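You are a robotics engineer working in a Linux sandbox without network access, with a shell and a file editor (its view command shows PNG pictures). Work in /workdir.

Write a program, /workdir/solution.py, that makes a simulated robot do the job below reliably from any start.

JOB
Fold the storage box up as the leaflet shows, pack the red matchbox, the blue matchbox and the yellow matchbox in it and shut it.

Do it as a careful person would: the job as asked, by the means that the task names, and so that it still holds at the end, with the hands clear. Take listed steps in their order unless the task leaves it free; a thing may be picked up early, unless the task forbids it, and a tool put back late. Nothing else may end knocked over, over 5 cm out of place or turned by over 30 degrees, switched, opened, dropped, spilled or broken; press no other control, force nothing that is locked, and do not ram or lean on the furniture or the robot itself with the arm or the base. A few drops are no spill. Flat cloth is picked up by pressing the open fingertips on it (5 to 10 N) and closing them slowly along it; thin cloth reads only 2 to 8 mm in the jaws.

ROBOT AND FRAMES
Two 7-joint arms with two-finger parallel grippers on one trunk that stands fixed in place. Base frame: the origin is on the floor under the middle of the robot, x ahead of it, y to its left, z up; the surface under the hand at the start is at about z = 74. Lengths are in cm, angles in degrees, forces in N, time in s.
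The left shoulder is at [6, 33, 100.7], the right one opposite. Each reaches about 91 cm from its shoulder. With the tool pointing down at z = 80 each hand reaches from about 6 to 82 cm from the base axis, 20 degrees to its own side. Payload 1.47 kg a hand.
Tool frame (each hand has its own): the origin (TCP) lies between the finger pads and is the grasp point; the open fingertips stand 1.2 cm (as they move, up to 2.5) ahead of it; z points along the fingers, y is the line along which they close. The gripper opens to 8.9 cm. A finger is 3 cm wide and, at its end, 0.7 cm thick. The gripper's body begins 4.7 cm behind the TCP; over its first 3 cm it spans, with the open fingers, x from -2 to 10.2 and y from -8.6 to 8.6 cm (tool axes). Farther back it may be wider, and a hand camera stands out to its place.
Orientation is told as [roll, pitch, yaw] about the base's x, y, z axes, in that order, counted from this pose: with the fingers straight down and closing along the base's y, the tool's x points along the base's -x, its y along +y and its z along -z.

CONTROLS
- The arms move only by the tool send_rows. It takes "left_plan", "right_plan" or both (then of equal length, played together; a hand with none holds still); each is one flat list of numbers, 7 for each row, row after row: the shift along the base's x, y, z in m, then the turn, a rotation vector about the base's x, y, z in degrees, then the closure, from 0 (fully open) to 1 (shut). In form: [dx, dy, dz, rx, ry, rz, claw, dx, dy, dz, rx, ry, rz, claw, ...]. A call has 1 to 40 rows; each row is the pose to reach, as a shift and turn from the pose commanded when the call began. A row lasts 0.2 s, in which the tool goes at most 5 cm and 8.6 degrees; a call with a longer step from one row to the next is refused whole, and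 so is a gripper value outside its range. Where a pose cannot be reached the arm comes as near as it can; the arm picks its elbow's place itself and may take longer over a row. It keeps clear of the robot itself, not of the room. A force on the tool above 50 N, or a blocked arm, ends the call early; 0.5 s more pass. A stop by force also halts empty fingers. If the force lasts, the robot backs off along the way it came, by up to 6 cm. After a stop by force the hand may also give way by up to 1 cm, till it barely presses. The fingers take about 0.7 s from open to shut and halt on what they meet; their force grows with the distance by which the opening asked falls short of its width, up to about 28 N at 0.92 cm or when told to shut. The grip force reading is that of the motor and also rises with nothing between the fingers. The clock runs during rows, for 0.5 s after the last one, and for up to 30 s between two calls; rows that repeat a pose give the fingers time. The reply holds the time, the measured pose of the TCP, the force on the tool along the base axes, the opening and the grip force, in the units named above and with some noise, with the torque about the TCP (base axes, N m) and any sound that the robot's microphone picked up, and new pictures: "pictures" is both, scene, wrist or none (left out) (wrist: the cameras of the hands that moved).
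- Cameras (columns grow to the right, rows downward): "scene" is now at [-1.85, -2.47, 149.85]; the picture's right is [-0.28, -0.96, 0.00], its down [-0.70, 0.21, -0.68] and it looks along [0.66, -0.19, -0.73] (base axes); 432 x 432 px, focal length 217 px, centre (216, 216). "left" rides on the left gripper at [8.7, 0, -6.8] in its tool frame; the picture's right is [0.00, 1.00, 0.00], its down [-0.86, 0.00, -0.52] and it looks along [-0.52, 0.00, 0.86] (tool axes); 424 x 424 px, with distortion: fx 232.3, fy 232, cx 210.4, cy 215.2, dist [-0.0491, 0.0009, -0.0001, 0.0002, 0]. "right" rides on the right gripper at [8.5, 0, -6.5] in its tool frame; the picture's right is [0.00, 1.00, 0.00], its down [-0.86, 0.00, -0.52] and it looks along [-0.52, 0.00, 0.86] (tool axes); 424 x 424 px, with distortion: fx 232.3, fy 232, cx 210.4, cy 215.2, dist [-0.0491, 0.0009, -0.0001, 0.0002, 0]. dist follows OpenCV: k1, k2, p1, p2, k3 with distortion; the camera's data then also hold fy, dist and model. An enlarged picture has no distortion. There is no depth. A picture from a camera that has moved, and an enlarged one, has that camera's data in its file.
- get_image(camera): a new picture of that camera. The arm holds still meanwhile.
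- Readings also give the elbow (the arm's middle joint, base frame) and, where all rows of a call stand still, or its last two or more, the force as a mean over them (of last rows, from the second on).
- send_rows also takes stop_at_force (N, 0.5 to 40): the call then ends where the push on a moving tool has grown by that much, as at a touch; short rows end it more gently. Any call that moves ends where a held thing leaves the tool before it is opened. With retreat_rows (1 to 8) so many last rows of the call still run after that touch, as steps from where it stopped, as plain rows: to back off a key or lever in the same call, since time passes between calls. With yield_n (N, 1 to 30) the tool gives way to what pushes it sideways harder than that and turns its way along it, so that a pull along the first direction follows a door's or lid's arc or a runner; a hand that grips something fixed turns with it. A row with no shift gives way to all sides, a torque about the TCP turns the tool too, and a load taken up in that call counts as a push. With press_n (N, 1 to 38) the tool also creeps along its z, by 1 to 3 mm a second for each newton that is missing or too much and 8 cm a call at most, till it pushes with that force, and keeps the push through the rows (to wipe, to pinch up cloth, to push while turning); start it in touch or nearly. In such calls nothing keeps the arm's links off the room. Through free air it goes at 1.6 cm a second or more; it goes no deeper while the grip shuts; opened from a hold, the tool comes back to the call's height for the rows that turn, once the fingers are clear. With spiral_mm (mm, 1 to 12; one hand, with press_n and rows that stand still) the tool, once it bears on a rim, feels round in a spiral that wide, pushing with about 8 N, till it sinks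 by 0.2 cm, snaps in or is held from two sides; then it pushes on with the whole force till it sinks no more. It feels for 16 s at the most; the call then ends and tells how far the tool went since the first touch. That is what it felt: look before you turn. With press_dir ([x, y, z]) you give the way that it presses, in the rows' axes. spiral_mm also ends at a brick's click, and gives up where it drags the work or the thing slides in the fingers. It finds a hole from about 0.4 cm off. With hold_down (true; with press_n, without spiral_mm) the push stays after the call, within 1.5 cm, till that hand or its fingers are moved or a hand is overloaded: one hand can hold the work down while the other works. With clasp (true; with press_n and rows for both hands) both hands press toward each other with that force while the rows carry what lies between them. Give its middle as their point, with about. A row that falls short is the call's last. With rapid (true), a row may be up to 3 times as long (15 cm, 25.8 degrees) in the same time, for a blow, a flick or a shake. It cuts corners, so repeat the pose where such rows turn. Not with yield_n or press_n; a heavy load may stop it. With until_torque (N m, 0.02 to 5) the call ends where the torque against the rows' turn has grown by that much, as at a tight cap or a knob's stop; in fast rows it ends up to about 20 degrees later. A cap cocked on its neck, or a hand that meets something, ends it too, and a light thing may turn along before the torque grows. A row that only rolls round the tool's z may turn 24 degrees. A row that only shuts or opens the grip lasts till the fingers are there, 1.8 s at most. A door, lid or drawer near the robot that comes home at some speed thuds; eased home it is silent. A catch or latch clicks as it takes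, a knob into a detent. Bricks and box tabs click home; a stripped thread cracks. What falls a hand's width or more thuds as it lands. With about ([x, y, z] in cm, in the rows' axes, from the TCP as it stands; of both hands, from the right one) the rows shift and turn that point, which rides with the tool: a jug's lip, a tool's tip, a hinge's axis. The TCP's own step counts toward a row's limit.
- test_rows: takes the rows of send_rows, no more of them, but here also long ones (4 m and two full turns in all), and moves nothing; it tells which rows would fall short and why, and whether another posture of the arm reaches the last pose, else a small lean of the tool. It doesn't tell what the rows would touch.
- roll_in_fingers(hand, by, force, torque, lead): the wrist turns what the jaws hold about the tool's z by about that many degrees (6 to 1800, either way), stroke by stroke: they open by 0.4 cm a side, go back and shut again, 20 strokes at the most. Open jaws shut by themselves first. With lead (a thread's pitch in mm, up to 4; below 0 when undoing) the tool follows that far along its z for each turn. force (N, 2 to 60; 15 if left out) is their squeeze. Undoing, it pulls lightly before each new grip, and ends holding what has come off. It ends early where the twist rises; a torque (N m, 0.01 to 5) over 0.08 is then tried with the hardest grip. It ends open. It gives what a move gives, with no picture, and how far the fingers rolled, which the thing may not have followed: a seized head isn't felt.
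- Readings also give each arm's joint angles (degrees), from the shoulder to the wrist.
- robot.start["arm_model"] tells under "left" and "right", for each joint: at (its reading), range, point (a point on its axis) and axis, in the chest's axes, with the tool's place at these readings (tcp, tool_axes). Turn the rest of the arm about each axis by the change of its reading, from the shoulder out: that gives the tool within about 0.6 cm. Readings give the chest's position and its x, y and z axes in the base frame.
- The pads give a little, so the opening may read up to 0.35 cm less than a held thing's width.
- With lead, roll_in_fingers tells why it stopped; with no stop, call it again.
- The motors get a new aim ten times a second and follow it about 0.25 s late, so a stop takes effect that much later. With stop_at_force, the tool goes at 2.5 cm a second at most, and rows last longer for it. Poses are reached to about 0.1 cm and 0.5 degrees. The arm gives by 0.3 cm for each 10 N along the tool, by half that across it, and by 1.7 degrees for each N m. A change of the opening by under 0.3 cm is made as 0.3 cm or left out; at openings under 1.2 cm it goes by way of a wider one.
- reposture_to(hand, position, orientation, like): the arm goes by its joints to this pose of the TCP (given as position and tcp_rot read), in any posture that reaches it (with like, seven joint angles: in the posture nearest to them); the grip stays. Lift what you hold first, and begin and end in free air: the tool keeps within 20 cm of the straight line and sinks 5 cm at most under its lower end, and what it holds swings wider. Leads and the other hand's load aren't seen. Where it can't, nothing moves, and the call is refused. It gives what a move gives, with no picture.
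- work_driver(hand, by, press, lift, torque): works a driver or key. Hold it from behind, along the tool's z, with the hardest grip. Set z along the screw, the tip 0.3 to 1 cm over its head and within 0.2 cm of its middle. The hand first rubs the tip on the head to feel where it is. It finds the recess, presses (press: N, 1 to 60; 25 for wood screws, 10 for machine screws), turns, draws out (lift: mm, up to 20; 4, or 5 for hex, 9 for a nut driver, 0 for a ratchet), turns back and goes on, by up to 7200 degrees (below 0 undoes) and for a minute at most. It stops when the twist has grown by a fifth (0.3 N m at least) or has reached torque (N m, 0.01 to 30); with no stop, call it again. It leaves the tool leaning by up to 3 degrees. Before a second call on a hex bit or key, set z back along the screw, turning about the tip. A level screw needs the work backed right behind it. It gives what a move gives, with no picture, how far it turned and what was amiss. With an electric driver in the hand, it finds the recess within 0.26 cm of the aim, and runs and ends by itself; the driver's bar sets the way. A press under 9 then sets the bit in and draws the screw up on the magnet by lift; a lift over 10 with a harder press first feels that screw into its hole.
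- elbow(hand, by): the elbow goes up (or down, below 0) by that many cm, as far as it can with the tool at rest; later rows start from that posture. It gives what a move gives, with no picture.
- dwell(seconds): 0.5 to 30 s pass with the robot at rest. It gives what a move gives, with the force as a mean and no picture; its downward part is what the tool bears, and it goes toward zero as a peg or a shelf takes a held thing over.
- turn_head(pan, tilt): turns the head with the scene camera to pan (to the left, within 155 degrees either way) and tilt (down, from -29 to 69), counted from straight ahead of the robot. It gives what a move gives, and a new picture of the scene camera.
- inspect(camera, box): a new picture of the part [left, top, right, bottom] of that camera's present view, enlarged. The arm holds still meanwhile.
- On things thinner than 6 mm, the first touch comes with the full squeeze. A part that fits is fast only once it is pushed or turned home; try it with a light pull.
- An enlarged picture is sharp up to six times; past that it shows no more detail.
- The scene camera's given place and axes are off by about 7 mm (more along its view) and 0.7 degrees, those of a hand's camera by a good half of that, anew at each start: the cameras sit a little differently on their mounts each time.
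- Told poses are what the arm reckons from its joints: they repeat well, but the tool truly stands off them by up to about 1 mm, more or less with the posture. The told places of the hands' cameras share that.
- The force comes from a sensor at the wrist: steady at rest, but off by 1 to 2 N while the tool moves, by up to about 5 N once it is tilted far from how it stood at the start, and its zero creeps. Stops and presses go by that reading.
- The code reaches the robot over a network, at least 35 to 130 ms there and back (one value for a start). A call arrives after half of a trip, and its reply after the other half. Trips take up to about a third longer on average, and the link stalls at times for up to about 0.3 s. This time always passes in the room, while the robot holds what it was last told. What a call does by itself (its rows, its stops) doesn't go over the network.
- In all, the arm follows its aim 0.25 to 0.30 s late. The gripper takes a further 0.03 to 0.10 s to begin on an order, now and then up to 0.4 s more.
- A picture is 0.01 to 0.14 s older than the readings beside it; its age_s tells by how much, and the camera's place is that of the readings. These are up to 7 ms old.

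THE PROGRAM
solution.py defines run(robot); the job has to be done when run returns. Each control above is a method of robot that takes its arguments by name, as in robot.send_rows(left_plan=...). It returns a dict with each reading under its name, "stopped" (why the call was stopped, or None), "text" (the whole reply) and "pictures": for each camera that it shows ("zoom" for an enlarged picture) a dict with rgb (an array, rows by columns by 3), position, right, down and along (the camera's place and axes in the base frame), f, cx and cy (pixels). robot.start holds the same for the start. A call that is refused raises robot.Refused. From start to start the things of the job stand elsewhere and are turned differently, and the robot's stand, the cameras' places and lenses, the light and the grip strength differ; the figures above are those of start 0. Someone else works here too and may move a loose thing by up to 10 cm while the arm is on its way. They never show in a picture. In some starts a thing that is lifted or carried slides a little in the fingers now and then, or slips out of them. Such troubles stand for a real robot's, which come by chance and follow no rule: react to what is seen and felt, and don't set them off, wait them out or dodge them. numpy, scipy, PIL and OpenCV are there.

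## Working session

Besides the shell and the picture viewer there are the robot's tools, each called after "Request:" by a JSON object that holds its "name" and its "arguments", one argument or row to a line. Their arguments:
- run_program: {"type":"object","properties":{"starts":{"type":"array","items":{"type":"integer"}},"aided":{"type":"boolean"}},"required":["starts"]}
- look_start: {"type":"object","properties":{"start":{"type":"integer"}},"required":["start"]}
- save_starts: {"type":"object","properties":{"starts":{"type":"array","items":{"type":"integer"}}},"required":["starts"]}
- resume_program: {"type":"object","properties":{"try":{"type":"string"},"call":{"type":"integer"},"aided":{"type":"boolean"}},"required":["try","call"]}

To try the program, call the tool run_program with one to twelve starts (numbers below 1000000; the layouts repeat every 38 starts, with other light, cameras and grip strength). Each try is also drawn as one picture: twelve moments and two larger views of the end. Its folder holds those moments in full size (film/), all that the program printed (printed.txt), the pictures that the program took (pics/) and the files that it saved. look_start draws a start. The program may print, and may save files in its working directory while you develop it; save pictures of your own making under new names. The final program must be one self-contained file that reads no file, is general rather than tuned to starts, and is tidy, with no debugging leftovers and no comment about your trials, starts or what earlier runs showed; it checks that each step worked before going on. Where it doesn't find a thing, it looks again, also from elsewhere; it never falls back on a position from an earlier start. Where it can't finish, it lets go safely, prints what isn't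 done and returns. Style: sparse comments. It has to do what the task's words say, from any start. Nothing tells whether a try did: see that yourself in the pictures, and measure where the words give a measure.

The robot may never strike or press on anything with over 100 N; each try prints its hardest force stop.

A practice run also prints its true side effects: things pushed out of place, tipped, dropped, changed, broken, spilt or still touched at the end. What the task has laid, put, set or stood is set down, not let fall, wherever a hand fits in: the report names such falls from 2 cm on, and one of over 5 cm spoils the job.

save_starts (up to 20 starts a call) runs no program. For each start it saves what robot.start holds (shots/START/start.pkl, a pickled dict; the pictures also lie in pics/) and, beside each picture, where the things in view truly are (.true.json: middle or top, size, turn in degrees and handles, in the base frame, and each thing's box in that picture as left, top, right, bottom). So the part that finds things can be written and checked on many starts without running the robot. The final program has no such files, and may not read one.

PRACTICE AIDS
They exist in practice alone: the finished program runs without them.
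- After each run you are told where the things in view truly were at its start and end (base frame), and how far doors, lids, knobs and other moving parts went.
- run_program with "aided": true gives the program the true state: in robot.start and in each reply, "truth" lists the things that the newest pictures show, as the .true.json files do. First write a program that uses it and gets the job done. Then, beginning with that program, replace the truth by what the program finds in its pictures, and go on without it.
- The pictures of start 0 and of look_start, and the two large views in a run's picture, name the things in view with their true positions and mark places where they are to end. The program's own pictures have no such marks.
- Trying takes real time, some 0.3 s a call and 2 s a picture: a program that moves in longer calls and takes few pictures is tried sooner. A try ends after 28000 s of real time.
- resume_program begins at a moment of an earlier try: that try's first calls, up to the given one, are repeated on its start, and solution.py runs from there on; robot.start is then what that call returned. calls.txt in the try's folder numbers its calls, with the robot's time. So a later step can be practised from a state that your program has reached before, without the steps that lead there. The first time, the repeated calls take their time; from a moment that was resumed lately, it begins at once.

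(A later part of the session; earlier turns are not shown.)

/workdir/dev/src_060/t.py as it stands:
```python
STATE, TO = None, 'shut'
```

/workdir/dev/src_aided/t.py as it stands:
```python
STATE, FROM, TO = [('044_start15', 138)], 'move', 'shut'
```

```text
truly, at the start (base frame, cm): storage box middle [38.8, -14.5, 74.1], turned -90.0 degrees; red matchbox middle [70.5, 2.7, 74.8], turned -21.0 degrees; storage box inside top [39.2, -14.5, 74.2], turned -90.0 degrees; blue matchbox middle [54.1, -37.8, 74.8], turned -96.0 degrees; yellow matchbox middle [56.5, -4.2, 75.0], turned 159.0 degrees; short paste brush middle [49.4, 6.5, 83.6], turned -90.0 degrees; yellow little drawer middle [41.0, 15.5, 79.2], turned 0.0 degrees; glue pot middle [48.5, 6.5, 77.3], turned -90.0 degrees; storage box right inner wall middle [38.7, -31.6, 74.1], turned to -0.0 degrees (shut 90.0, open 0.0); storage box left inner wall middle [38.9, 2.6, 74.1], turned to 0.0 degrees (shut 90.0, open 0.0); red little drawer middle [54.5, 15.0, 79.2], turned -86.0 degrees; storage box right wall top middle [38.7, -28.8, 74.1], turned to -0.0 degrees (shut 90.0, open 0.0); storage box left wall top middle [38.9, -0.3, 74.1], turned to 0.0 degrees (shut 90.0, open 0.0); storage box right outer wall middle [38.7, -25.8, 74.1], turned to -0.0 degrees (shut 90.0, open 0.0); storage box left outer wall middle [38.9, -3.2, 74.1], turned to 0.0 degrees (shut 90.0, open 0.0); storage box right front ear middle [30.8, -25.1, 74.1], turned to -0.0 degrees (shut 90.0, open 0.0)
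truly, at the end (base frame, cm): storage box middle [37.4, -20.9, 74.1], turned -91.0 degrees; red matchbox middle [79.7, 5.2, 74.8], turned -19.0 degrees; storage box inside top [37.8, -20.9, 74.2], turned -91.0 degrees; blue matchbox middle [48.8, -69.7, 74.8], turned -180.0 degrees; yellow matchbox middle [40.5, -69.4, 74.8], turned 180.0 degrees; short paste brush middle [49.4, 6.5, 83.6], turned -90.0 degrees; storage box left inner wall middle [37.8, -3.7, 74.1], turned to -0.0 degrees (shut 90.0, open 0.0); yellow little drawer middle [41.0, 15.5, 79.2], turned 0.0 degrees; storage box left wall top middle [37.7, -6.6, 74.1], turned to -0.0 degrees (shut 90.0, open 0.0); storage box left front ear middle [29.8, -10.0, 74.1], turned to 0.2 degrees (shut 90.0, open 0.0); storage box left outer wall middle [37.7, -9.6, 74.1], turned to 0.1 degrees (shut 90.0, open 0.0); glue pot middle [48.5, 6.5, 77.3], turned -90.0 degrees; storage box left back ear middle [45.5, -10.4, 74.1], turned to 0.5 degrees (shut 90.0, open 0.0); red little drawer middle [54.5, 15.0, 79.2], turned -86.0 degrees; storage box front wall middle [29.4, -20.7, 74.1], turned to 0.2 degrees (shut 90.0, open 0.0); storage box left lid wing middle [53.8, -11.5, 74.1], turned to 0.4 degrees (shut 90.0, open 0.0)
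truly, parts that move: storage box right inner wall turns from 90 (shut) to 0 (open) degrees: -0 at the start, -0 to -0 on the way, 0 at the end; storage box left inner wall turns from 90 (shut) to 0 (open) degrees: 0 at the start, 0 to 0 on the way, -0 at the end; storage box right wall top turns from 90 (shut) to 0 (open) degrees: -0 at the start, -0 to -0 on the way, 0 at the end; storage box left wall top turns from 90 (shut) to 0 (open) degrees: 0 at the start, 0 to 0 on the way, -0 at the end; storage box right outer wall turns from 90 (shut) to 0 (open) degrees: -0 at the start, -0 to -0 on the way, 0 at the end; storage box left outer wall turns from 90 (shut) to 0 (open) degrees: 0 at the start, 0 to 0.1 on the way, 0.1 at the end; storage box right front ear turns from 90 (shut) to 0 (open) degrees: -0 at the start, -0 to -0 on the way, 0 at the end; storage box right back ear turns from 90 (shut) to 0 (open) degrees: 0 at the start, 0 to 0.3 on the way, 0.3 at the end
! 87 park Letting go because the red matchbox was not found.
! 100 park Letting go because a move of the right hand was stopped by force.
STOP 100 park
end 101 park t145

start 53: the program ran to its end; ended at 1033 s after 543 calls; force stops 0; side effects: none; picture: runs/076_start53/film.png
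truly, at the start (base frame, cm): storage box middle [32.5, -21.2, 74.1], turned -96.0 degrees; red matchbox middle [55.6, -9.5, 74.8], turned -41.0 degrees; storage box inside top [32.9, -21.2, 74.2], turned -96.0 degrees; blue matchbox middle [41.8, -44.5, 74.8], turned 148.0 degrees; yellow matchbox middle [52.9, -0.7, 74.8], turned -157.0 degrees; short paste brush middle [44.4, 1.5, 83.6], turned -90.0 degrees; storage box right lid wing middle [47.5, -32.6, 74.1], turned to 0.0 degrees (shut 90.0, open 0.0); storage box right back ear middle [39.2, -32.6, 74.1], turned to 0.0 degrees (shut 90.0, open 0.0); storage box right inner wall middle [30.7, -38.2, 74.1], turned to 0.0 degrees (shut 90.0, open 0.0); storage box right wall top middle [31.0, -35.3, 74.1], turned to 0.0 degrees (shut 90.0, open 0.0); storage box right outer wall middle [31.3, -32.4, 74.1], turned to -0.0 degrees (shut 90.0, open 0.0); glue pot middle [43.5, 1.5, 77.3], turned -90.0 degrees; red little drawer middle [49.5, 10.0, 79.2], turned -86.0 degrees; yellow little drawer middle [36.0, 10.5, 79.2], turned 0.0 degrees; storage box lid middle [48.4, -22.9, 74.1], turned to -0.0 degrees (shut 90.0, open 0.0); storage box back wall middle [40.5, -22.1, 74.1], turned to -0.0 degrees (shut 90.0, open 0.0)
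truly, at the end (base frame, cm): storage box middle [35.2, -33.5, 74.1], turned -74.0 degrees; red matchbox middle [36.3, -38.5, 75.0], turned 17.0 degrees; storage box inside top [35.6, -33.4, 74.2], turned -74.0 degrees; yellow matchbox middle [34.9, -33.7, 75.0], turned -164.0 degrees; storage box right wall top middle [37.5, -41.6, 79.5], turned to 88.8 degrees (shut 90.0, open 0.0); storage box left wall top middle [32.9, -25.5, 79.5], turned to 88.0 degrees (shut 90.0, open 0.0); storage box right outer wall middle [37.6, -41.8, 76.8], turned to 89.5 degrees (shut 90.0, open 0.0); storage box left front ear middle [30.0, -26.3, 76.7], turned to 89.5 degrees (shut 90.0, open 0.0); storage box right lid wing middle [37.3, -40.9, 77.3], turned to 91.9 degrees (shut 90.0, open 0.0); storage box left outer wall middle [32.8, -25.3, 76.8], turned to 89.5 degrees (shut 90.0, open 0.0); storage box left lid wing middle [33.0, -26.1, 77.3], turned to 89.7 degrees (shut 90.0, open 0.0); storage box left inner wall middle [32.9, -25.7, 76.9], turned to 91.2 degrees (shut 90.0, open 0.0); storage box right back ear middle [40.4, -40.7, 76.6], turned to 89.5 degrees (shut 90.0, open 0.0); storage box left back ear middle [35.7, -24.7, 76.6], turned to 89.5 degrees (shut 90.0, open 0.0); short paste brush middle [44.4, 1.5, 83.6], turned -90.0 degrees; storage box lid middle [35.2, -33.5, 79.3], turned to 91.5 degrees (shut 90.0, open 0.0)
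truly, parts that move: storage box right lid wing turns from 90 (shut) to 0 (open) degrees: 0 at the start, -13.8 to 155.1 on the way, 91.9 at the end; storage box right back ear turns from 90 (shut) to 0 (open) degrees: 0 at the start, -4.1 to 161.4 on the way, 89.5 at the end; storage box right inner wall turns from 90 (shut) to 0 (open) degrees: 0 at the start, 0 to 100.7 on the way, 90.5 at the end; storage box right wall top turns from 90 (shut) to 0 (open) degrees: 0 at the start, 0 to 103.5 on the way, 88.8 at the end; storage box right outer wall turns from 90 (shut) to 0 (open) degrees: -0 at the start, -0 to 90.4 on the way, 89.5 at the end; storage box lid turns from 90 (shut) to 0 (open) degrees: -0 at the start, -3.3 to 91.5 on the way, 91.5 at the end; storage box back wall turns from 90 (shut) to 0 (open) degrees: -0 at the start, -0 to 90.8 on the way, 90.8 at the end; storage box tuck flap turns from 90 (shut) to 0 (open) degrees: -0 at the start, -0 to 120.3 on the way, 88 at the end
end 543 shut t1033

start 56: the program ran to its end; ended at 1136 s after 581 calls; force stops 0; side effects: none; picture: runs/076_start56/film.png
truly, at the start (base frame, cm): storage box middle [48.8, -35.5, 74.1], turned -51.0 degrees; red matchbox middle [59.7, -11.9, 74.8], turned 52.0 degrees; storage box inside top [49.2, -35.3, 74.2], turned -51.0 degrees; blue matchbox middle [64.7, -58.2, 74.8], turned -95.0 degrees; yellow matchbox middle [66.4, -4.7, 74.8], turned -8.0 degrees; short paste brush middle [59.4, -3.5, 83.6], turned -90.0 degrees; yellow little drawer middle [51.0, 5.5, 79.2], turned 0.0 degrees; glue pot middle [58.5, -3.5, 77.3], turned -90.0 degrees; red little drawer middle [64.5, 5.0, 79.2], turned -86.0 degrees; storage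 box right front ear middle [49.4, -48.8, 74.1], turned to -0.0 degrees (shut 90.0, open 0.0); storage box front wall middle [42.6, -40.6, 74.1], turned to 0.0 degrees (shut 90.0, open 0.0); storage box left lid wing middle [55.3, -17.8, 74.1], turned to 0.0 degrees (shut 90.0, open 0.0); little chest middle [59.5, 20.7, 78.4], turned -90.0 degrees; storage box right outer wall middle [56.0, -44.3, 74.1], turned to -0.0 degrees (shut 90.0, open 0.0); storage box right wall top middle [57.8, -46.6, 74.1], turned to 0.0 degrees (shut 90.0, open 0.0); storage box left back ear middle [48.3, -22.3, 74.1], turned to 0.0 degrees (shut 90.0, open 0.0)
truly, at the end (base frame, cm): storage box middle [44.6, -31.0, 74.1], turned -79.0 degrees; red matchbox middle [45.5, -36.1, 75.0], turned 12.0 degrees; storage box inside top [45.0, -30.9, 74.2], turned -79.0 degrees; yellow matchbox middle [44.3, -31.2, 75.0], turned 11.0 degrees; storage box right wall top middle [46.2, -39.2, 79.5], turned to 88.5 degrees (shut 90.0, open 0.0); storage box left wall top middle [42.9, -22.8, 79.5], turned to 88.2 degrees (shut 90.0, open 0.0); storage box right outer wall middle [46.3, -39.4, 76.8], turned to 89.5 degrees (shut 90.0, open 0.0); storage box left outer wall middle [42.9, -22.6, 76.8], turned to 89.5 degrees (shut 90.0, open 0.0); storage box right lid wing middle [46.0, -38.6, 77.3], turned to 89.4 degrees (shut 90.0, open 0.0); storage box left lid wing middle [43.0, -23.4, 77.3], turned to 90.7 degrees (shut 90.0, open 0.0); storage box left inner wall middle [43.0, -23.1, 76.9], turned to 91.0 degrees (shut 90.0, open 0.0); storage box right back ear middle [49.1, -38.6, 76.6], turned to 89.5 degrees (shut 90.0, open 0.0); storage box left back ear middle [45.9, -22.2,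 76.6], turned to 89.5 degrees (shut 90.0, open 0.0); yellow little drawer middle [51.0, 5.5, 79.2], turned 0.0 degrees; short paste brush middle [59.4, -3.5, 83.6], turned -90.0 degrees; storage box lid middle [44.6, -31.0, 79.3], turned to 91.5 degrees (shut 90.0, open 0.0)
truly, parts that move: storage box right front ear turns from 90 (shut) to 0 (open) degrees: -0 at the start, -7.7 to 162.3 on the way, 89.5 at the end; storage box front wall turns from 90 (shut) to 0 (open) degrees: 0 at the start, 0 to 141.5 on the way, 89.7 at the end; storage box left lid wing turns from 90 (shut) to 0 (open) degrees: 0 at the start, -2.7 to 152.5 on the way, 90.7 at the end; storage box right outer wall turns from 90 (shut) to 0 (open) degrees: -0 at the start, -0 to 90.5 on the way, 89.5 at the end; storage box right wall top turns from 90 (shut) to 0 (open) degrees: 0 at the start, 0 to 103.4 on the way, 88.5 at the end; storage box left back ear turns from 90 (shut) to 0 (open) degrees: 0 at the start, -4 to 163.7 on the way, 89.5 at the end; storage box right inner wall turns from 90 (shut) to 0 (open) degrees: 0 at the start, 0 to 93.3 on the way, 90.7 at the end; storage box left front ear turns from 90 (shut) to 0 (open) degrees: -0 at the start, -7.7 to 164.4 on the way, 89.5 at the end
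end 581 shut t1136

start 67: the program ran to its end; ended at 1062 s after 565 calls; force stops 0; side effects: none; picture: runs/076_start67/film.png
truly, at the start (base frame, cm): storage box middle [37.5, -25.4, 74.1], turned -125.0 degrees; red matchbox middle [60.7, -14.7, 74.8], turned 107.0 degrees; storage box inside top [37.8, -25.6, 74.2], turned -125.0 degrees; blue matchbox middle [55.5, -51.1, 74.8], turned 14.0 degrees; yellow matchbox middle [59.7, 1.6, 74.8], turned 114.0 degrees; short paste brush middle [49.4, 6.5, 83.6], turned -90.0 degrees; storage box right lid wing middle [45.1, -42.7, 74.1], turned to 0.0 degrees (shut 90.0, open 0.0); storage box right back ear middle [37.8, -38.7, 74.1], turned to 0.0 degrees (shut 90.0, open 0.0); storage box lid middle [50.6, -34.6, 74.1], turned to -0.0 degrees (shut 90.0, open 0.0); storage box tuck flap middle [56.8, -39.0, 74.1], turned to -0.0 degrees (shut 90.0, open 0.0); storage box back wall middle [44.1, -30.0, 74.1], turned to -0.0 degrees (shut 90.0, open 0.0); storage box left front ear middle [37.1, -12.1, 74.1], turned to -0.0 degrees (shut 90.0, open 0.0); glue pot middle [48.5, 6.5, 77.3], turned -90.0 degrees; storage box right wall top middle [29.3, -37.1, 74.1], turned to 0.0 degrees (shut 90.0, open 0.0); storage box right outer wall middle [31.0, -34.7, 74.1], turned to -0.0 degrees (shut 90.0, open 0.0); storage box right inner wall middle [27.6, -39.4, 74.1], turned to 0.0 degrees (shut 90.0, open 0.0)
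truly, at the end (base frame, cm): storage box middle [41.4, -32.0, 74.1], turned -62.0 degrees; red matchbox middle [43.0, -36.4, 75.0], turned -150.0 degrees; storage box inside top [41.8, -31.8, 74.2], turned -62.0 degrees; blue matchbox middle [38.7, -28.0, 75.0], turned 25.0 degrees; yellow matchbox middle [40.9, -32.3, 75.0], turned -152.0 degrees; storage box right wall top middle [45.4, -39.4, 79.5], turned to 89.0 degrees (shut 90.0, open 0.0); storage box left wall top middle [37.5, -24.6, 79.5], turned to 88.7 degrees (shut 90.0, open 0.0); storage box right front ear middle [42.7, -40.8, 76.7], turned to 89.5 degrees (shut 90.0, open 0.0); storage box left front ear middle [34.8, -26.1, 76.7], turned to 89.5 degrees (shut 90.0, open 0.0); storage box right outer wall middle [45.5, -39.6, 76.8], turned to 89.5 degrees (shut 90.0, open 0.0); storage box left outer wall middle [37.4, -24.4, 76.8], turned to 89.5 degrees (shut 90.0, open 0.0); storage box right lid wing middle [45.0, -38.8, 77.3], turned to 92.1 degrees (shut 90.0, open 0.0); storage box left lid wing middle [37.7, -25.2, 77.3], turned to 90.0 degrees (shut 90.0, open 0.0); storage box right inner wall middle [45.3, -39.1, 76.9], turned to 90.2 degrees (shut 90.0, open 0.0); storage box left inner wall middle [37.6, -24.9, 76.9], turned to 90.6 degrees (shut 90.0, open 0.0); storage box right back ear middle [48.0, -38.0, 76.6], turned to 89.5 degrees (shut 90.0, open 0.0)
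truly, parts that move: storage box right lid wing turns from 90 (shut) to 0 (open) degrees: 0 at the start, -9.2 to 155.4 on the way, 92.1 at the end; storage box right back ear turns from 90 (shut) to 0 (open) degrees: 0 at the start, -3.9 to 162.2 on the way, 89.5 at the end; storage box lid turns from 90 (shut) to 0 (open) degrees: -0 at the start, -2.4 to 91.5 on the way, 91.5 at the end; storage box tuck flap turns from 90 (shut) to 0 (open) degrees: -0 at the start, -0 to 124.3 on the way, 88 at the end; storage box back wall turns from 90 (shut) to 0 (open) degrees: -0 at the start, -0.1 to 90.8 on the way, 90.8 at the end; storage box left front ear turns from 90 (shut) to 0 (open) degrees: -0 at the start, -7.5 to 164.1 on the way, 89.5 at the end; storage box right wall top turns from 90 (shut) to 0 (open) degrees: 0 at the start, 0 to 103.5 on the way, 89 at the end; storage box right outer wall turns from 90 (shut) to 0 (open) degrees: -0 at the start, -0 to 90.4 on the way, 89.5 at the end
sabotage 92
end 565 shut t1062
```

```bash
cd /workdir; echo == 61; sed -n '/^# .* shut/,$p' runs/076_start61/trace.txt | grep -v '^ ' | cut -c1-150 | sed 's/ [bry]\[.*//' | awk 'NR>10' | head -50; for s in 63 66 48 67 50 51; do grep '^@.* shut box' runs/076_start$s/trace.txt | sed 's/FW=.*RIW=[0-9/?]*//' | head -3; done; echo == 52; sed -n '/^# .* park/,$p' runs/076_start52/trace.txt | grep -v '^ ' | cut -c1-170 | tail -62
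```

```text
== 61
547 shut t1051 l tip[-9.4  0.   5. ] F[-4.7 -1.5 10.6] w6.08  
548 shut t1054 r tip[ 3.1  8.4 15.4] F[-0.9 -0.5  0.7] w0.00 L=-1 
549 shut t1058 r tip[ 3.  -2.5  6.9] F[-0.3 -0.6  1.3] w0.00 L=82 
550 shut t1060 r tip[ 2.9 -5.  11.4] F[-1.2 -0.6  0.6] w0.00 L=57 
551 shut t1061 r tip[ 3.  -7.7  9. ] F[-0.9 -1.2  1. ] w0.00 L=63 
552 shut t1062 r tip[ 3.  -7.1  8.7] F[-1.1 -2.   1.1] w0.00 L=62 TF=82 
553 shut t1063 r tip[ 3.  -6.4  9.6] F[-1.4 -2.1  1.4] w0.00 L=57 TF=87 
554 shut t1064 r tip[ 3.  -6.8  8.3] F[-0.8 -1.5  1.2] w0.00 L=64 TF=88 
555 shut t1065 r tip[ 3.  -7.   6.8] F[-0.7 -1.8  1.3] w0.00 L=72 
556 shut t1066 r tip[ 3.  -9.   7.2] F[-1.3 -0.9  0.9] w0.00 TF=71 
557 shut t1067 r tip[ 3.  -9.  13.2] F[-1.2 -0.6  0.3] w0.00 L=46 TF=62 
558 shut t1068 r tip[ 2.9 -1.6 10.1] F[-0.  -2.2  1.6] w0.00 L=51 TF=112 x=52.4 y=-28.4 yaw=25
559 shut t1070 r tip[ 3.  -2.5  6.9] F[-0.7 -0.9  1.2] w0.00 L=68 TF=77 x=54.4 y=-27.6 yaw=27
560 shut t1072 r tip[ 3.  -2.6  5.4] F[-1.1 -1.1  1.2] w0.00 L=75 
561 shut t1073 r tip[ 3.  -2.6 13.4] F[-1.1 -0.9  0.8] w0.00 L=46 TF=62 
562 shut t1074 l tip[-13.6   0.   11.7] F[-1.6  0.1  0.4] w6.00  
563 shut t1075 l tip[-22.   -5.1  17. ] F[-1.1  0.1  0.5] w0.00  
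564 shut t1077 r tip[22. -5. 17.] F[-1.1 -0.3  0.3] w0.00  
565 shut t1079 r tip[-3.   1.  25.5] F[-0.8 -0.2  0.7] w8.88  
@ 566 shut box [ 54.4 -27.6] 27 err [-0.  0.] -0 L=46/46 FW=89/90 BW=90/90 LBE=90/90 RBE=90/? LFE=90/90 RFE=90/90 ROW=90/90 LOW=90/90 LWT=90/88 LIW=90
567 shut t1090 r tip[22.  -5.  17.1] F[-1.3 -0.1  0.5] w0.00  
568 shut t1091 r tip[22.  -5.  17.1] F[-1.1 -0.1  0.7] w0.00  
569 shut t1092 r tip[22.  -5.  17.1] F[-1.1  0.   0.7] w0.00  
570 shut t1093 l tip[-22.   -5.1  17. ] F[-0.9  0.6  0.4] w0.00  
571 shut t1095 l tip[-22.  -5.  17.] F[-0.9  0.5  0.6] w0.00  
572 shut t1097 l tip[-9.4 -0.1  8.1] F[-1.   0.6  0.2] w6.00  
573 shut t1098 l tip[-9.5 -0.1  5.9] F[-0.9  0.8  0.4] w6.00  
574 shut t1100 l tip[-9.4 -0.1  5.2] F[-1.7  0.5  0.9] w6.00  stopped in row 5 (left hand): touch
575 shut t1101 l tip[-9.3 -0.   5.1] F[-4.9 -0.1 10.1] w6.12  
576 shut t1103 r tip[17.   4.3 15.8] F[-1.1 -0.2  0.9] w0.00  s far as the arm can: row 3 (row 3: the arm is stretched; short by 0.6 cm and 1.0 degree
!! 576 shut r right hand out of reach, approached as far as the arm can: row 3 (row 3: the arm is stretched; short by 0.6 cm and 1.0 degrees)
577 shut t1105 r tip[16.8  4.6 15.8] F[-1.4 -0.4  0.9] w0.00  s far as the arm can: row 1 (row 1: the arm is stretched; short by 4.3 cm and 5.0 degree
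!! 577 shut r right hand out of reach, approached as far as the arm can: row 1 (row 1: the arm is stretched; short by 4.3 cm and 5.0 degrees)
578 shut t1107 r tip[ 3.1  8.4 15.3] F[-1.5 -0.3  0.9] w0.00  
579 shut t1111 r tip[ 3.  -2.4  6.9] F[-1.  -0.2  1.4] w0.00 L=83 
580 shut t1113 r tip[ 3.  -5.  11.4] F[-1.4 -0.2  1. ] w0.00 L=57 
581 shut t1114 r tip[ 3.  -7.7  9. ] F[-1.4  0.1  1. ] w0.00 L=64 
582 shut t1115 r tip[ 3.1 -7.   8.6] F[-1.8 -1.4  1.1] w0.00 L=62 TF=81 
583 shut t1116 r tip[ 3.  -5.5  9. ] F[-1.1 -2.1  1.7] w0.00 L=57 TF=109 
584 shut t1117 r tip[ 3.  -5.8  7.9] F[-0.3 -2.   1.7] w0.00 L=64 
585 shut t1118 r tip[ 2.9 -6.1  6.6] F[-1.7 -2.   1.3] w0.00 L=71 TF=106 
586 shut t1119 r tip[ 3.1 -8.   7. ] F[-1.1 -0.1  0.5] w0.00 TF=101 
587 shut t1120 r tip[ 3.  -8.1 13.1] F[-1.  -0.3  0.5] w0.00  
588 shut t1122 r tip[ 3.1 -2.5  6.9] F[-1.2  0.1  1.3] w0.00 L=84 TF=94 
589 shut t1124 r tip[ 3.  -2.6  5.6] F[-1.6 -2.5  7.1] w0.00 L=92 
590 shut t1125 r tip[ 3.  -2.5 13.3] F[-1.4 -0.8  1.3] w0.00 BW=91 TF=88 
591 shut t1126 l tip[-12.5  -0.1  11. ] F[-0.8  0.5  0.5] w6.00  ow 3 (left hand): the held thing left the tool; the commanded pose is now the measure
592 shut t1127 l tip[-13.3  -0.   14.1] F[-1.1  0.7  0.4] w6.00  
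593 shut t1128 l tip[-22.   -5.   16.9] F[-1.1  0.5  0.2] w0.00  
594 shut t1131 r tip[22.  -4.9 17.1] F[-1.1 -0.1  0.7] w0.00  
@ 535 shut box [ 36.5 -32.7] 15 err [-0.1  0. ] 0 L=-1/-1  RLW=93/89 TF=60/62 LLW=91/88
@ 563 shut box [ 41.4 -31.8] 28 err [-0.1  0.1] 0 L=44/44  RLW=93/89 TF=75/67 LLW=91/88
@ 594 shut box [ 41.5 -32. ] 28 err [-0.1 -0.1] 0 L=97/92  RLW=93/89 TF=86/? LLW=91/89
@ 557 shut box [ 46.2 -29.9] 20 err [-0.1  0. ] -1 L=35/35  RLW=96/88 TF=80/71 LLW=91/89
@ 585 shut box [ 50.3 -29.1] 34 err [-0.2 -0. ] -1 L=43/44  RLW=96/89 TF=79/74 LLW=92/89
@ 619 shut box [ 50.4 -29.2] 35 err [-0.2 -0.1] -0 L=99/92  RLW=96/89 TF=84/88 LLW=92/89
@ 536 shut box [ 48.  -29.8] 27 err [-0.2 -0. ] -0 L=45/45  RLW=96/91 TF=75/67 LLW=93/91
@ 564 shut box [ 48.2 -30.1] 28 err [-0.  -0.1] 1 L=92/92  RLW=96/91 TF=84/88 LLW=93/91
@ 533 shut box [ 41.3 -32. ] 28 err [-0.1 -0.1] 0 L=42/42  RLW=94/92 TF=80/67 LLW=92/90
@ 564 shut box [ 41.3 -32.1] 29 err [-0.1 -0.1] 1 L=97/92  RLW=94/92 TF=87/? LLW=92/90
@ 581 shut box [ 58.3 -25.8] 22 err [0.  0.2] -1 L=34/34  RLW=94/92 TF=75/71 LLW=92/88
@ 610 shut box [ 58.7 -26.1] 22 err [0.1 0.1] 0 L=35/35  RLW=94/92 TF=74/71 LLW=92/88
@ 639 shut box [ 58.8 -26.2] 22 err [0.  0.2] 0 L=35/35  RLW=94/92 TF=75/71 LLW=92/88
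@ 571 shut box [ 52.  -27.8] 18 err [-0. -0.] -0 L=36/36  RLW=93/88 TF=85/74 LLW=95/90
@ 599 shut box [ 56.2 -27.3] 30 err [-0.  -0.1] -1 L=36/38  RLW=93/88 TF=77/72 LLW=96/90
@ 621 shut box [ 56.3 -27.4] 31 err [-0. -0.] -0 L=38/38  RLW=93/88 TF=80/72 LLW=96/90
== 52
47 park t64 r tip[20.8 10.9  2.9] F[ 0.3 -0.2 -0.4] w5.38  
48 park t67 r tip[55.1  1.5  2.9] F[-0.2 -0.2 -0.1] w5.38  y[40.5, -69.4, 77.5]/180/1 
49 park t70 r tip[55.1  1.6  0.2] F[ 0.2 -0.4  0.6] w5.38  y[40.5, -69.4, 74.9]/180/0 stopped in row 12 (right hand): touch
50 park t72 r tip[55.1  1.6  0.1] F[ 0.2 -0.1  0.1] w7.41  
51 park t73 r tip[55.1  1.5  5.1] F[-0.1  0.5  0.1] w7.41  
@ 52 park spot yellow True true [40.5, -69.4, 74.8] 180.0 0 err [-0.17 -0.25] 0
53 park t77 r tip[-6.6 -1.7 25.5] F[ 0.5 -0.2 -0.5] w8.89  
@ 54 park box [ 38.8 -14.5] -0 err [-0.1 -0. ] 1 
55 park t80 r tip[-2.5  4.4  2.9] F[ 0.1 -0.1  0. ] w8.89  
56 park t82 r tip[-2.6  4.3  0.8] F[-0.1 -0.1  0.2] w8.89  
57 park t83 r tip[-2.6  4.4  0.2] F[ 0.1 -0.2  0.5] w8.89  stopped in row 4 (right hand): touch
58 park t84 r tip[-2.6  4.4  0.2] F[ 0.8 -2.9  8.2] w8.93  
59 park t88 r tip[7.1 1.1 0.2] F[-2.8  0.2  8.2] w8.97 x=37.4 y=-20.8 
60 park t89 r tip[7.4 0.9 3.8] F[ 0.1  0.  -0.3] w8.89  
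61 park t91 r tip[-6.1 -1.1 25.5] F[ 0.2 -0.2  0.1] w8.89  
@ 62 park box [ 37.5 -20.8] -0 err [0.1 0.1] 1 
63 park t94 r tip[-20.2  24.1  26.1] F[0.1 0.1 0. ] w8.89  
@ 64 park spot red True true [70.5, 2.7, 74.8] -21.0 0 err [-0.16 -0.05] 0
65 park t96 r tip[-21.7  29.    9.5] F[ 0.4 -0.2  0. ] w0.00  
66 park t97 r tip[-24.9  33.4   5.5] F[ 0.4 -0.2  0. ] w0.00  
67 park t102 r tip[-24.9  33.4   1.7] F[ 0.5 -0.4  0. ] w0.00  r[79.7, 5.2, 74.8]/-19/0 
68 park t103 r tip[-24.9  33.4   3.7] F[ 0.3 -0.3 -0.2] w0.00  
69 park t104 r tip[-21.9  31.6   9.7] F[ 0.3 -0.4 -0.1] w0.00  
70 park t106 r tip[-20.1  24.1  26.1] F[ 0.1 -0.2 -0.3] w8.89  
@ 71 park spot red False true [79.7, 5.2, 74.8] -19.0 0
72 park t108 r tip[-20.1  23.7  26. ] F[ 0.2  0.  -0.2] w8.89  
@ 73 park spot red False true [79.7, 5.2, 74.8] -19.0 0
74 park t110 r tip[ 0.9 24.3 26. ] F[0.  0.  0.1] w8.89  
@ 75 park spot red False true [79.7, 5.2, 74.8] -19.0 0
76 park t113 r tip[-21.4   2.8  26. ] F[0.1 0.  0.2] w8.89  
@ 77 park spot red False true [79.7, 5.2, 74.8] -19.0 0
78 park t115 r tip[ 0.4  4.1 26.1] F[ 0.  -0.3  0.2] w8.89  
@ 79 park spot red False true [79.7, 5.2, 74.8] -19.0 0
80 park t118 r tip[21.8 24.  26. ] F[ 0.5 -0.2  0.4] w8.89  
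@ 81 park spot red False true [79.7, 5.2, 74.8] -19.0 0
82 park t120 r tip[22.6  5.  26. ] F[0.1 0.1 0.2] w8.89  
@ 83 park spot red False true [79.7, 5.2, 74.8] -19.0 0
84 park t123 r tip[40.1 24.5 26.1] F[ 0.2 -0.4  0. ] w8.89  
@ 85 park spot red False true [79.7, 5.2, 74.8] -19.0 0
86 park t125 r tip[41.6  5.1 26. ] F[ 0.  -0.1  0.1] w8.89  
@ 87 park spot red False true [79.7, 5.2, 74.8] -19.0 0
!! Traceback (most recent call last):
<run_path>.Trouble: the red matchbox was not found

88 park t127 l tip[-22.   -4.9  17.1] F[-0.2  0.4 -0.1] w0.00  
89 park t131 r tip[-5.9 -0.8 25.6] F[ 0.3 -0.1 -0.1] w8.89  
@ 90 park box [ 37.4 -20.8] -1 err [0.  0.1] 0 
91 park t133 r tip[22. -5. 17.] F[0.2 0.3 0.2] w0.00  
92 park t136 r tip[-5.9 -0.9 25.5] F[ 0.2 -0.2  0. ] w8.89  
@ 93 park box [ 37.4 -20.8] -1 err [0.  0.1] 0 
94 park t139 r tip[-20.1  24.2  26. ] F[0.1 0.  0. ] w8.89  
@ 95 park spot red False true [79.7, 5.2, 74.8] -19.0 0
96 park t140 r tip[-20.2  23.7  26. ] F[ 0.  -0.1  0.3] w8.89  
@ 97 park spot red False true [79.7, 5.2, 74.8] -19.0 0
98 park t142 r tip[ 1.  24.4 26.1] F[ 0.1 -0.1  0.2] w8.89  
@ 99 park spot red False true [79.7, 5.2, 74.8] -19.0 0
100 park t145 r tip[-19.9   4.2  26.1] F[0.5 0.6 0. ] w8.89  at 50 N (the readings are from after the stop); the commanded pose is now the measured one
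!! 100 park r stopped in row 9 (left hand): the force on the tool passed its limit at 50 N (the readings are from after the stop); the commanded pose is now the measured 
!! Traceback (most recent call last):
<run_path>.Trouble: a move of the right hand was stopped by force

# 101 end t145
```

```bash
cd /workdir && ls && wc src/* && cat mk.sh && cat src/t.py && cat src/y_aid.py
```

```text
__pycache__
dev
mk.sh
mont.py
pics
runs
shots
solution.py
src
start0
tmp
  258  1227  9609 src/a_core.py
   48   344  2392 src/b1_card.py
  264  2000 14665 src/b2_see.py
   85   578  3372 src/c_moves.py
  385  2335 18766 src/d_fold.py
  286  1734 14407 src/e_pack.py
    1     9    48 src/t.py
   19   170  1365 src/t1.py
   18   175  1134 src/t2.py
   22   172  1356 src/t3.py
   24   189  1470 src/t4.py
   83   812  5868 src/x_dbg.py
   51   362  3390 src/y_aid.py
 1544 10107 77842 total
#!/bin/sh
cat src/[a-e]*_*.py src/x_dbg.py "$@" > solution.py
STATE, TO, SABOTAGE = None, 'shut', (0, 70, 92)
SABOTAGE = None
TAGS = 'survey park front back beL beR feL feR outR outL inL inR pack1 pack2 pack3 wingR tuck wingL shut'.split()
def watch(spy, job):
    view, measure, spot = job.view, job.measure, job.spot
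    def saved():
        v = view()
        pickle.dump(dict(tag=spy.tag, pics=[v.picture], truth=dict(spy.truth), angles=spy.angles(spy.n), mount=job.mount, gains=job.gains, box=freeze(job.box), known=dict(job.angles), expected=spy.__dict__.get('expected')), open('look_%03d.pkl' % spy.n, 'wb'))
        return v
    def measured(expected=None):
        n = spy.n; spy.expected = expected
        try: return measure(expected)
        finally:
            spy.expected = None
            if 'storage box' in spy.truth:
                t, A = spy.frame(), spy.angles(n)
                spy.tell('@', spy.n, spy.tag, 'box', job.box.origin[:2].round(1), '%.0f' % job.box.turned, 'err', (job.box.origin - t.origin)[:2].round(1), '%.0f' % (job.box.turned - t.turned),
                         ' '.join('%s=%.0f/%s' % (SHORT[k], a, '%.0f' % A[SHORT[k]] if SHORT[k] in A else '?') for k, a in job.angles.items()))
    def spotted(v, colour, near, half):
        ok = spot(v, colour, near, half); t = spy.truth.get(colour + ' matchbox')
        if t: spy.tell('@', spy.n, spy.tag, 'spot', colour, ok, 'true', t['centre'], t['yaw'], t['tilt'], *(['err', (job.matchboxes[colour][:2] - t['centre'][:2]).round(2), '%.0f' % wrap(job.matchboxes[colour][2] - t['yaw'], 180)] if ok else []))
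        return ok
    job.view, job.measure, job.spot = saved, measured, spotted
def run(robot):
    state = STATE and min(STATE, key=lambda s: norm(pickle.load(open('/workdir/runs/%s/state_%d.pkl' % s, 'rb'))['pose']['right'][:2] - robot.start['right_position'][:2]))
    spy, job = begin(robot, state); watch(spy, job)
    cap = SABOTAGE and SABOTAGE[int(robot.start['pictures']['scene']['rgb'].sum()) % len(SABOTAGE)]; shut = job.shut; real = on_tuck; calls = []
    def spoilt():
        calls.append(1)
        if cap and len(calls) == 1:
            print('sabotage', cap); shut.__func__.__globals__['on_tuck'] = lambda b, a, bend, *r: real(b, a, min(bend, cap), *r)
        try: shut()
        finally: shut.__func__.__globals__['on_tuck'] = real
    job.shut = spoilt
    steps = job.steps(); attempt = job.attempt
    def logged(step):
        def inner():
            try: step()
            except (Trouble, robot.Refused): print('!', spy.n, spy.tag, end=' '); spy.tell('!!', traceback.format_exc()); raise
        return attempt(inner)
    job.attempt = logged
    for k in range(spy.step, TAGS.index(TO) + 1):
        mark(spy, TAGS[k], k)
        if not job.persist(steps[k][1]):
            print('STOP', spy.n, TAGS[k])
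            if job.box: spy.snap()
            break
        if k == 0 and 'glue pot' in spy.truth:
            x, y = spy.truth['glue pot']['centre'][:2]; m = job.mat
            spy.tell('@ mat err', (vec(m.edge, m.back, m.left, m.right) - (x - 21.5, x + 17.5, y - 6.2, y - 56.5)).round(1), 'mount', job.mount, 'gains', job.gains, 'box', (job.box.origin - spy.frame().origin).round(2), job.box.turned - spy.frame().turned,
                     *[(c, (job.matchboxes[c][:2] - spy.truth[c + ' matchbox']['centre'][:2]).round(1)) for c in COLOURS if c + ' matchbox' in spy.truth])
    mark(spy, 'end', k + 1); print('end', spy.n, TAGS[k], 't%.0f' % job.arms.last['t'])
```

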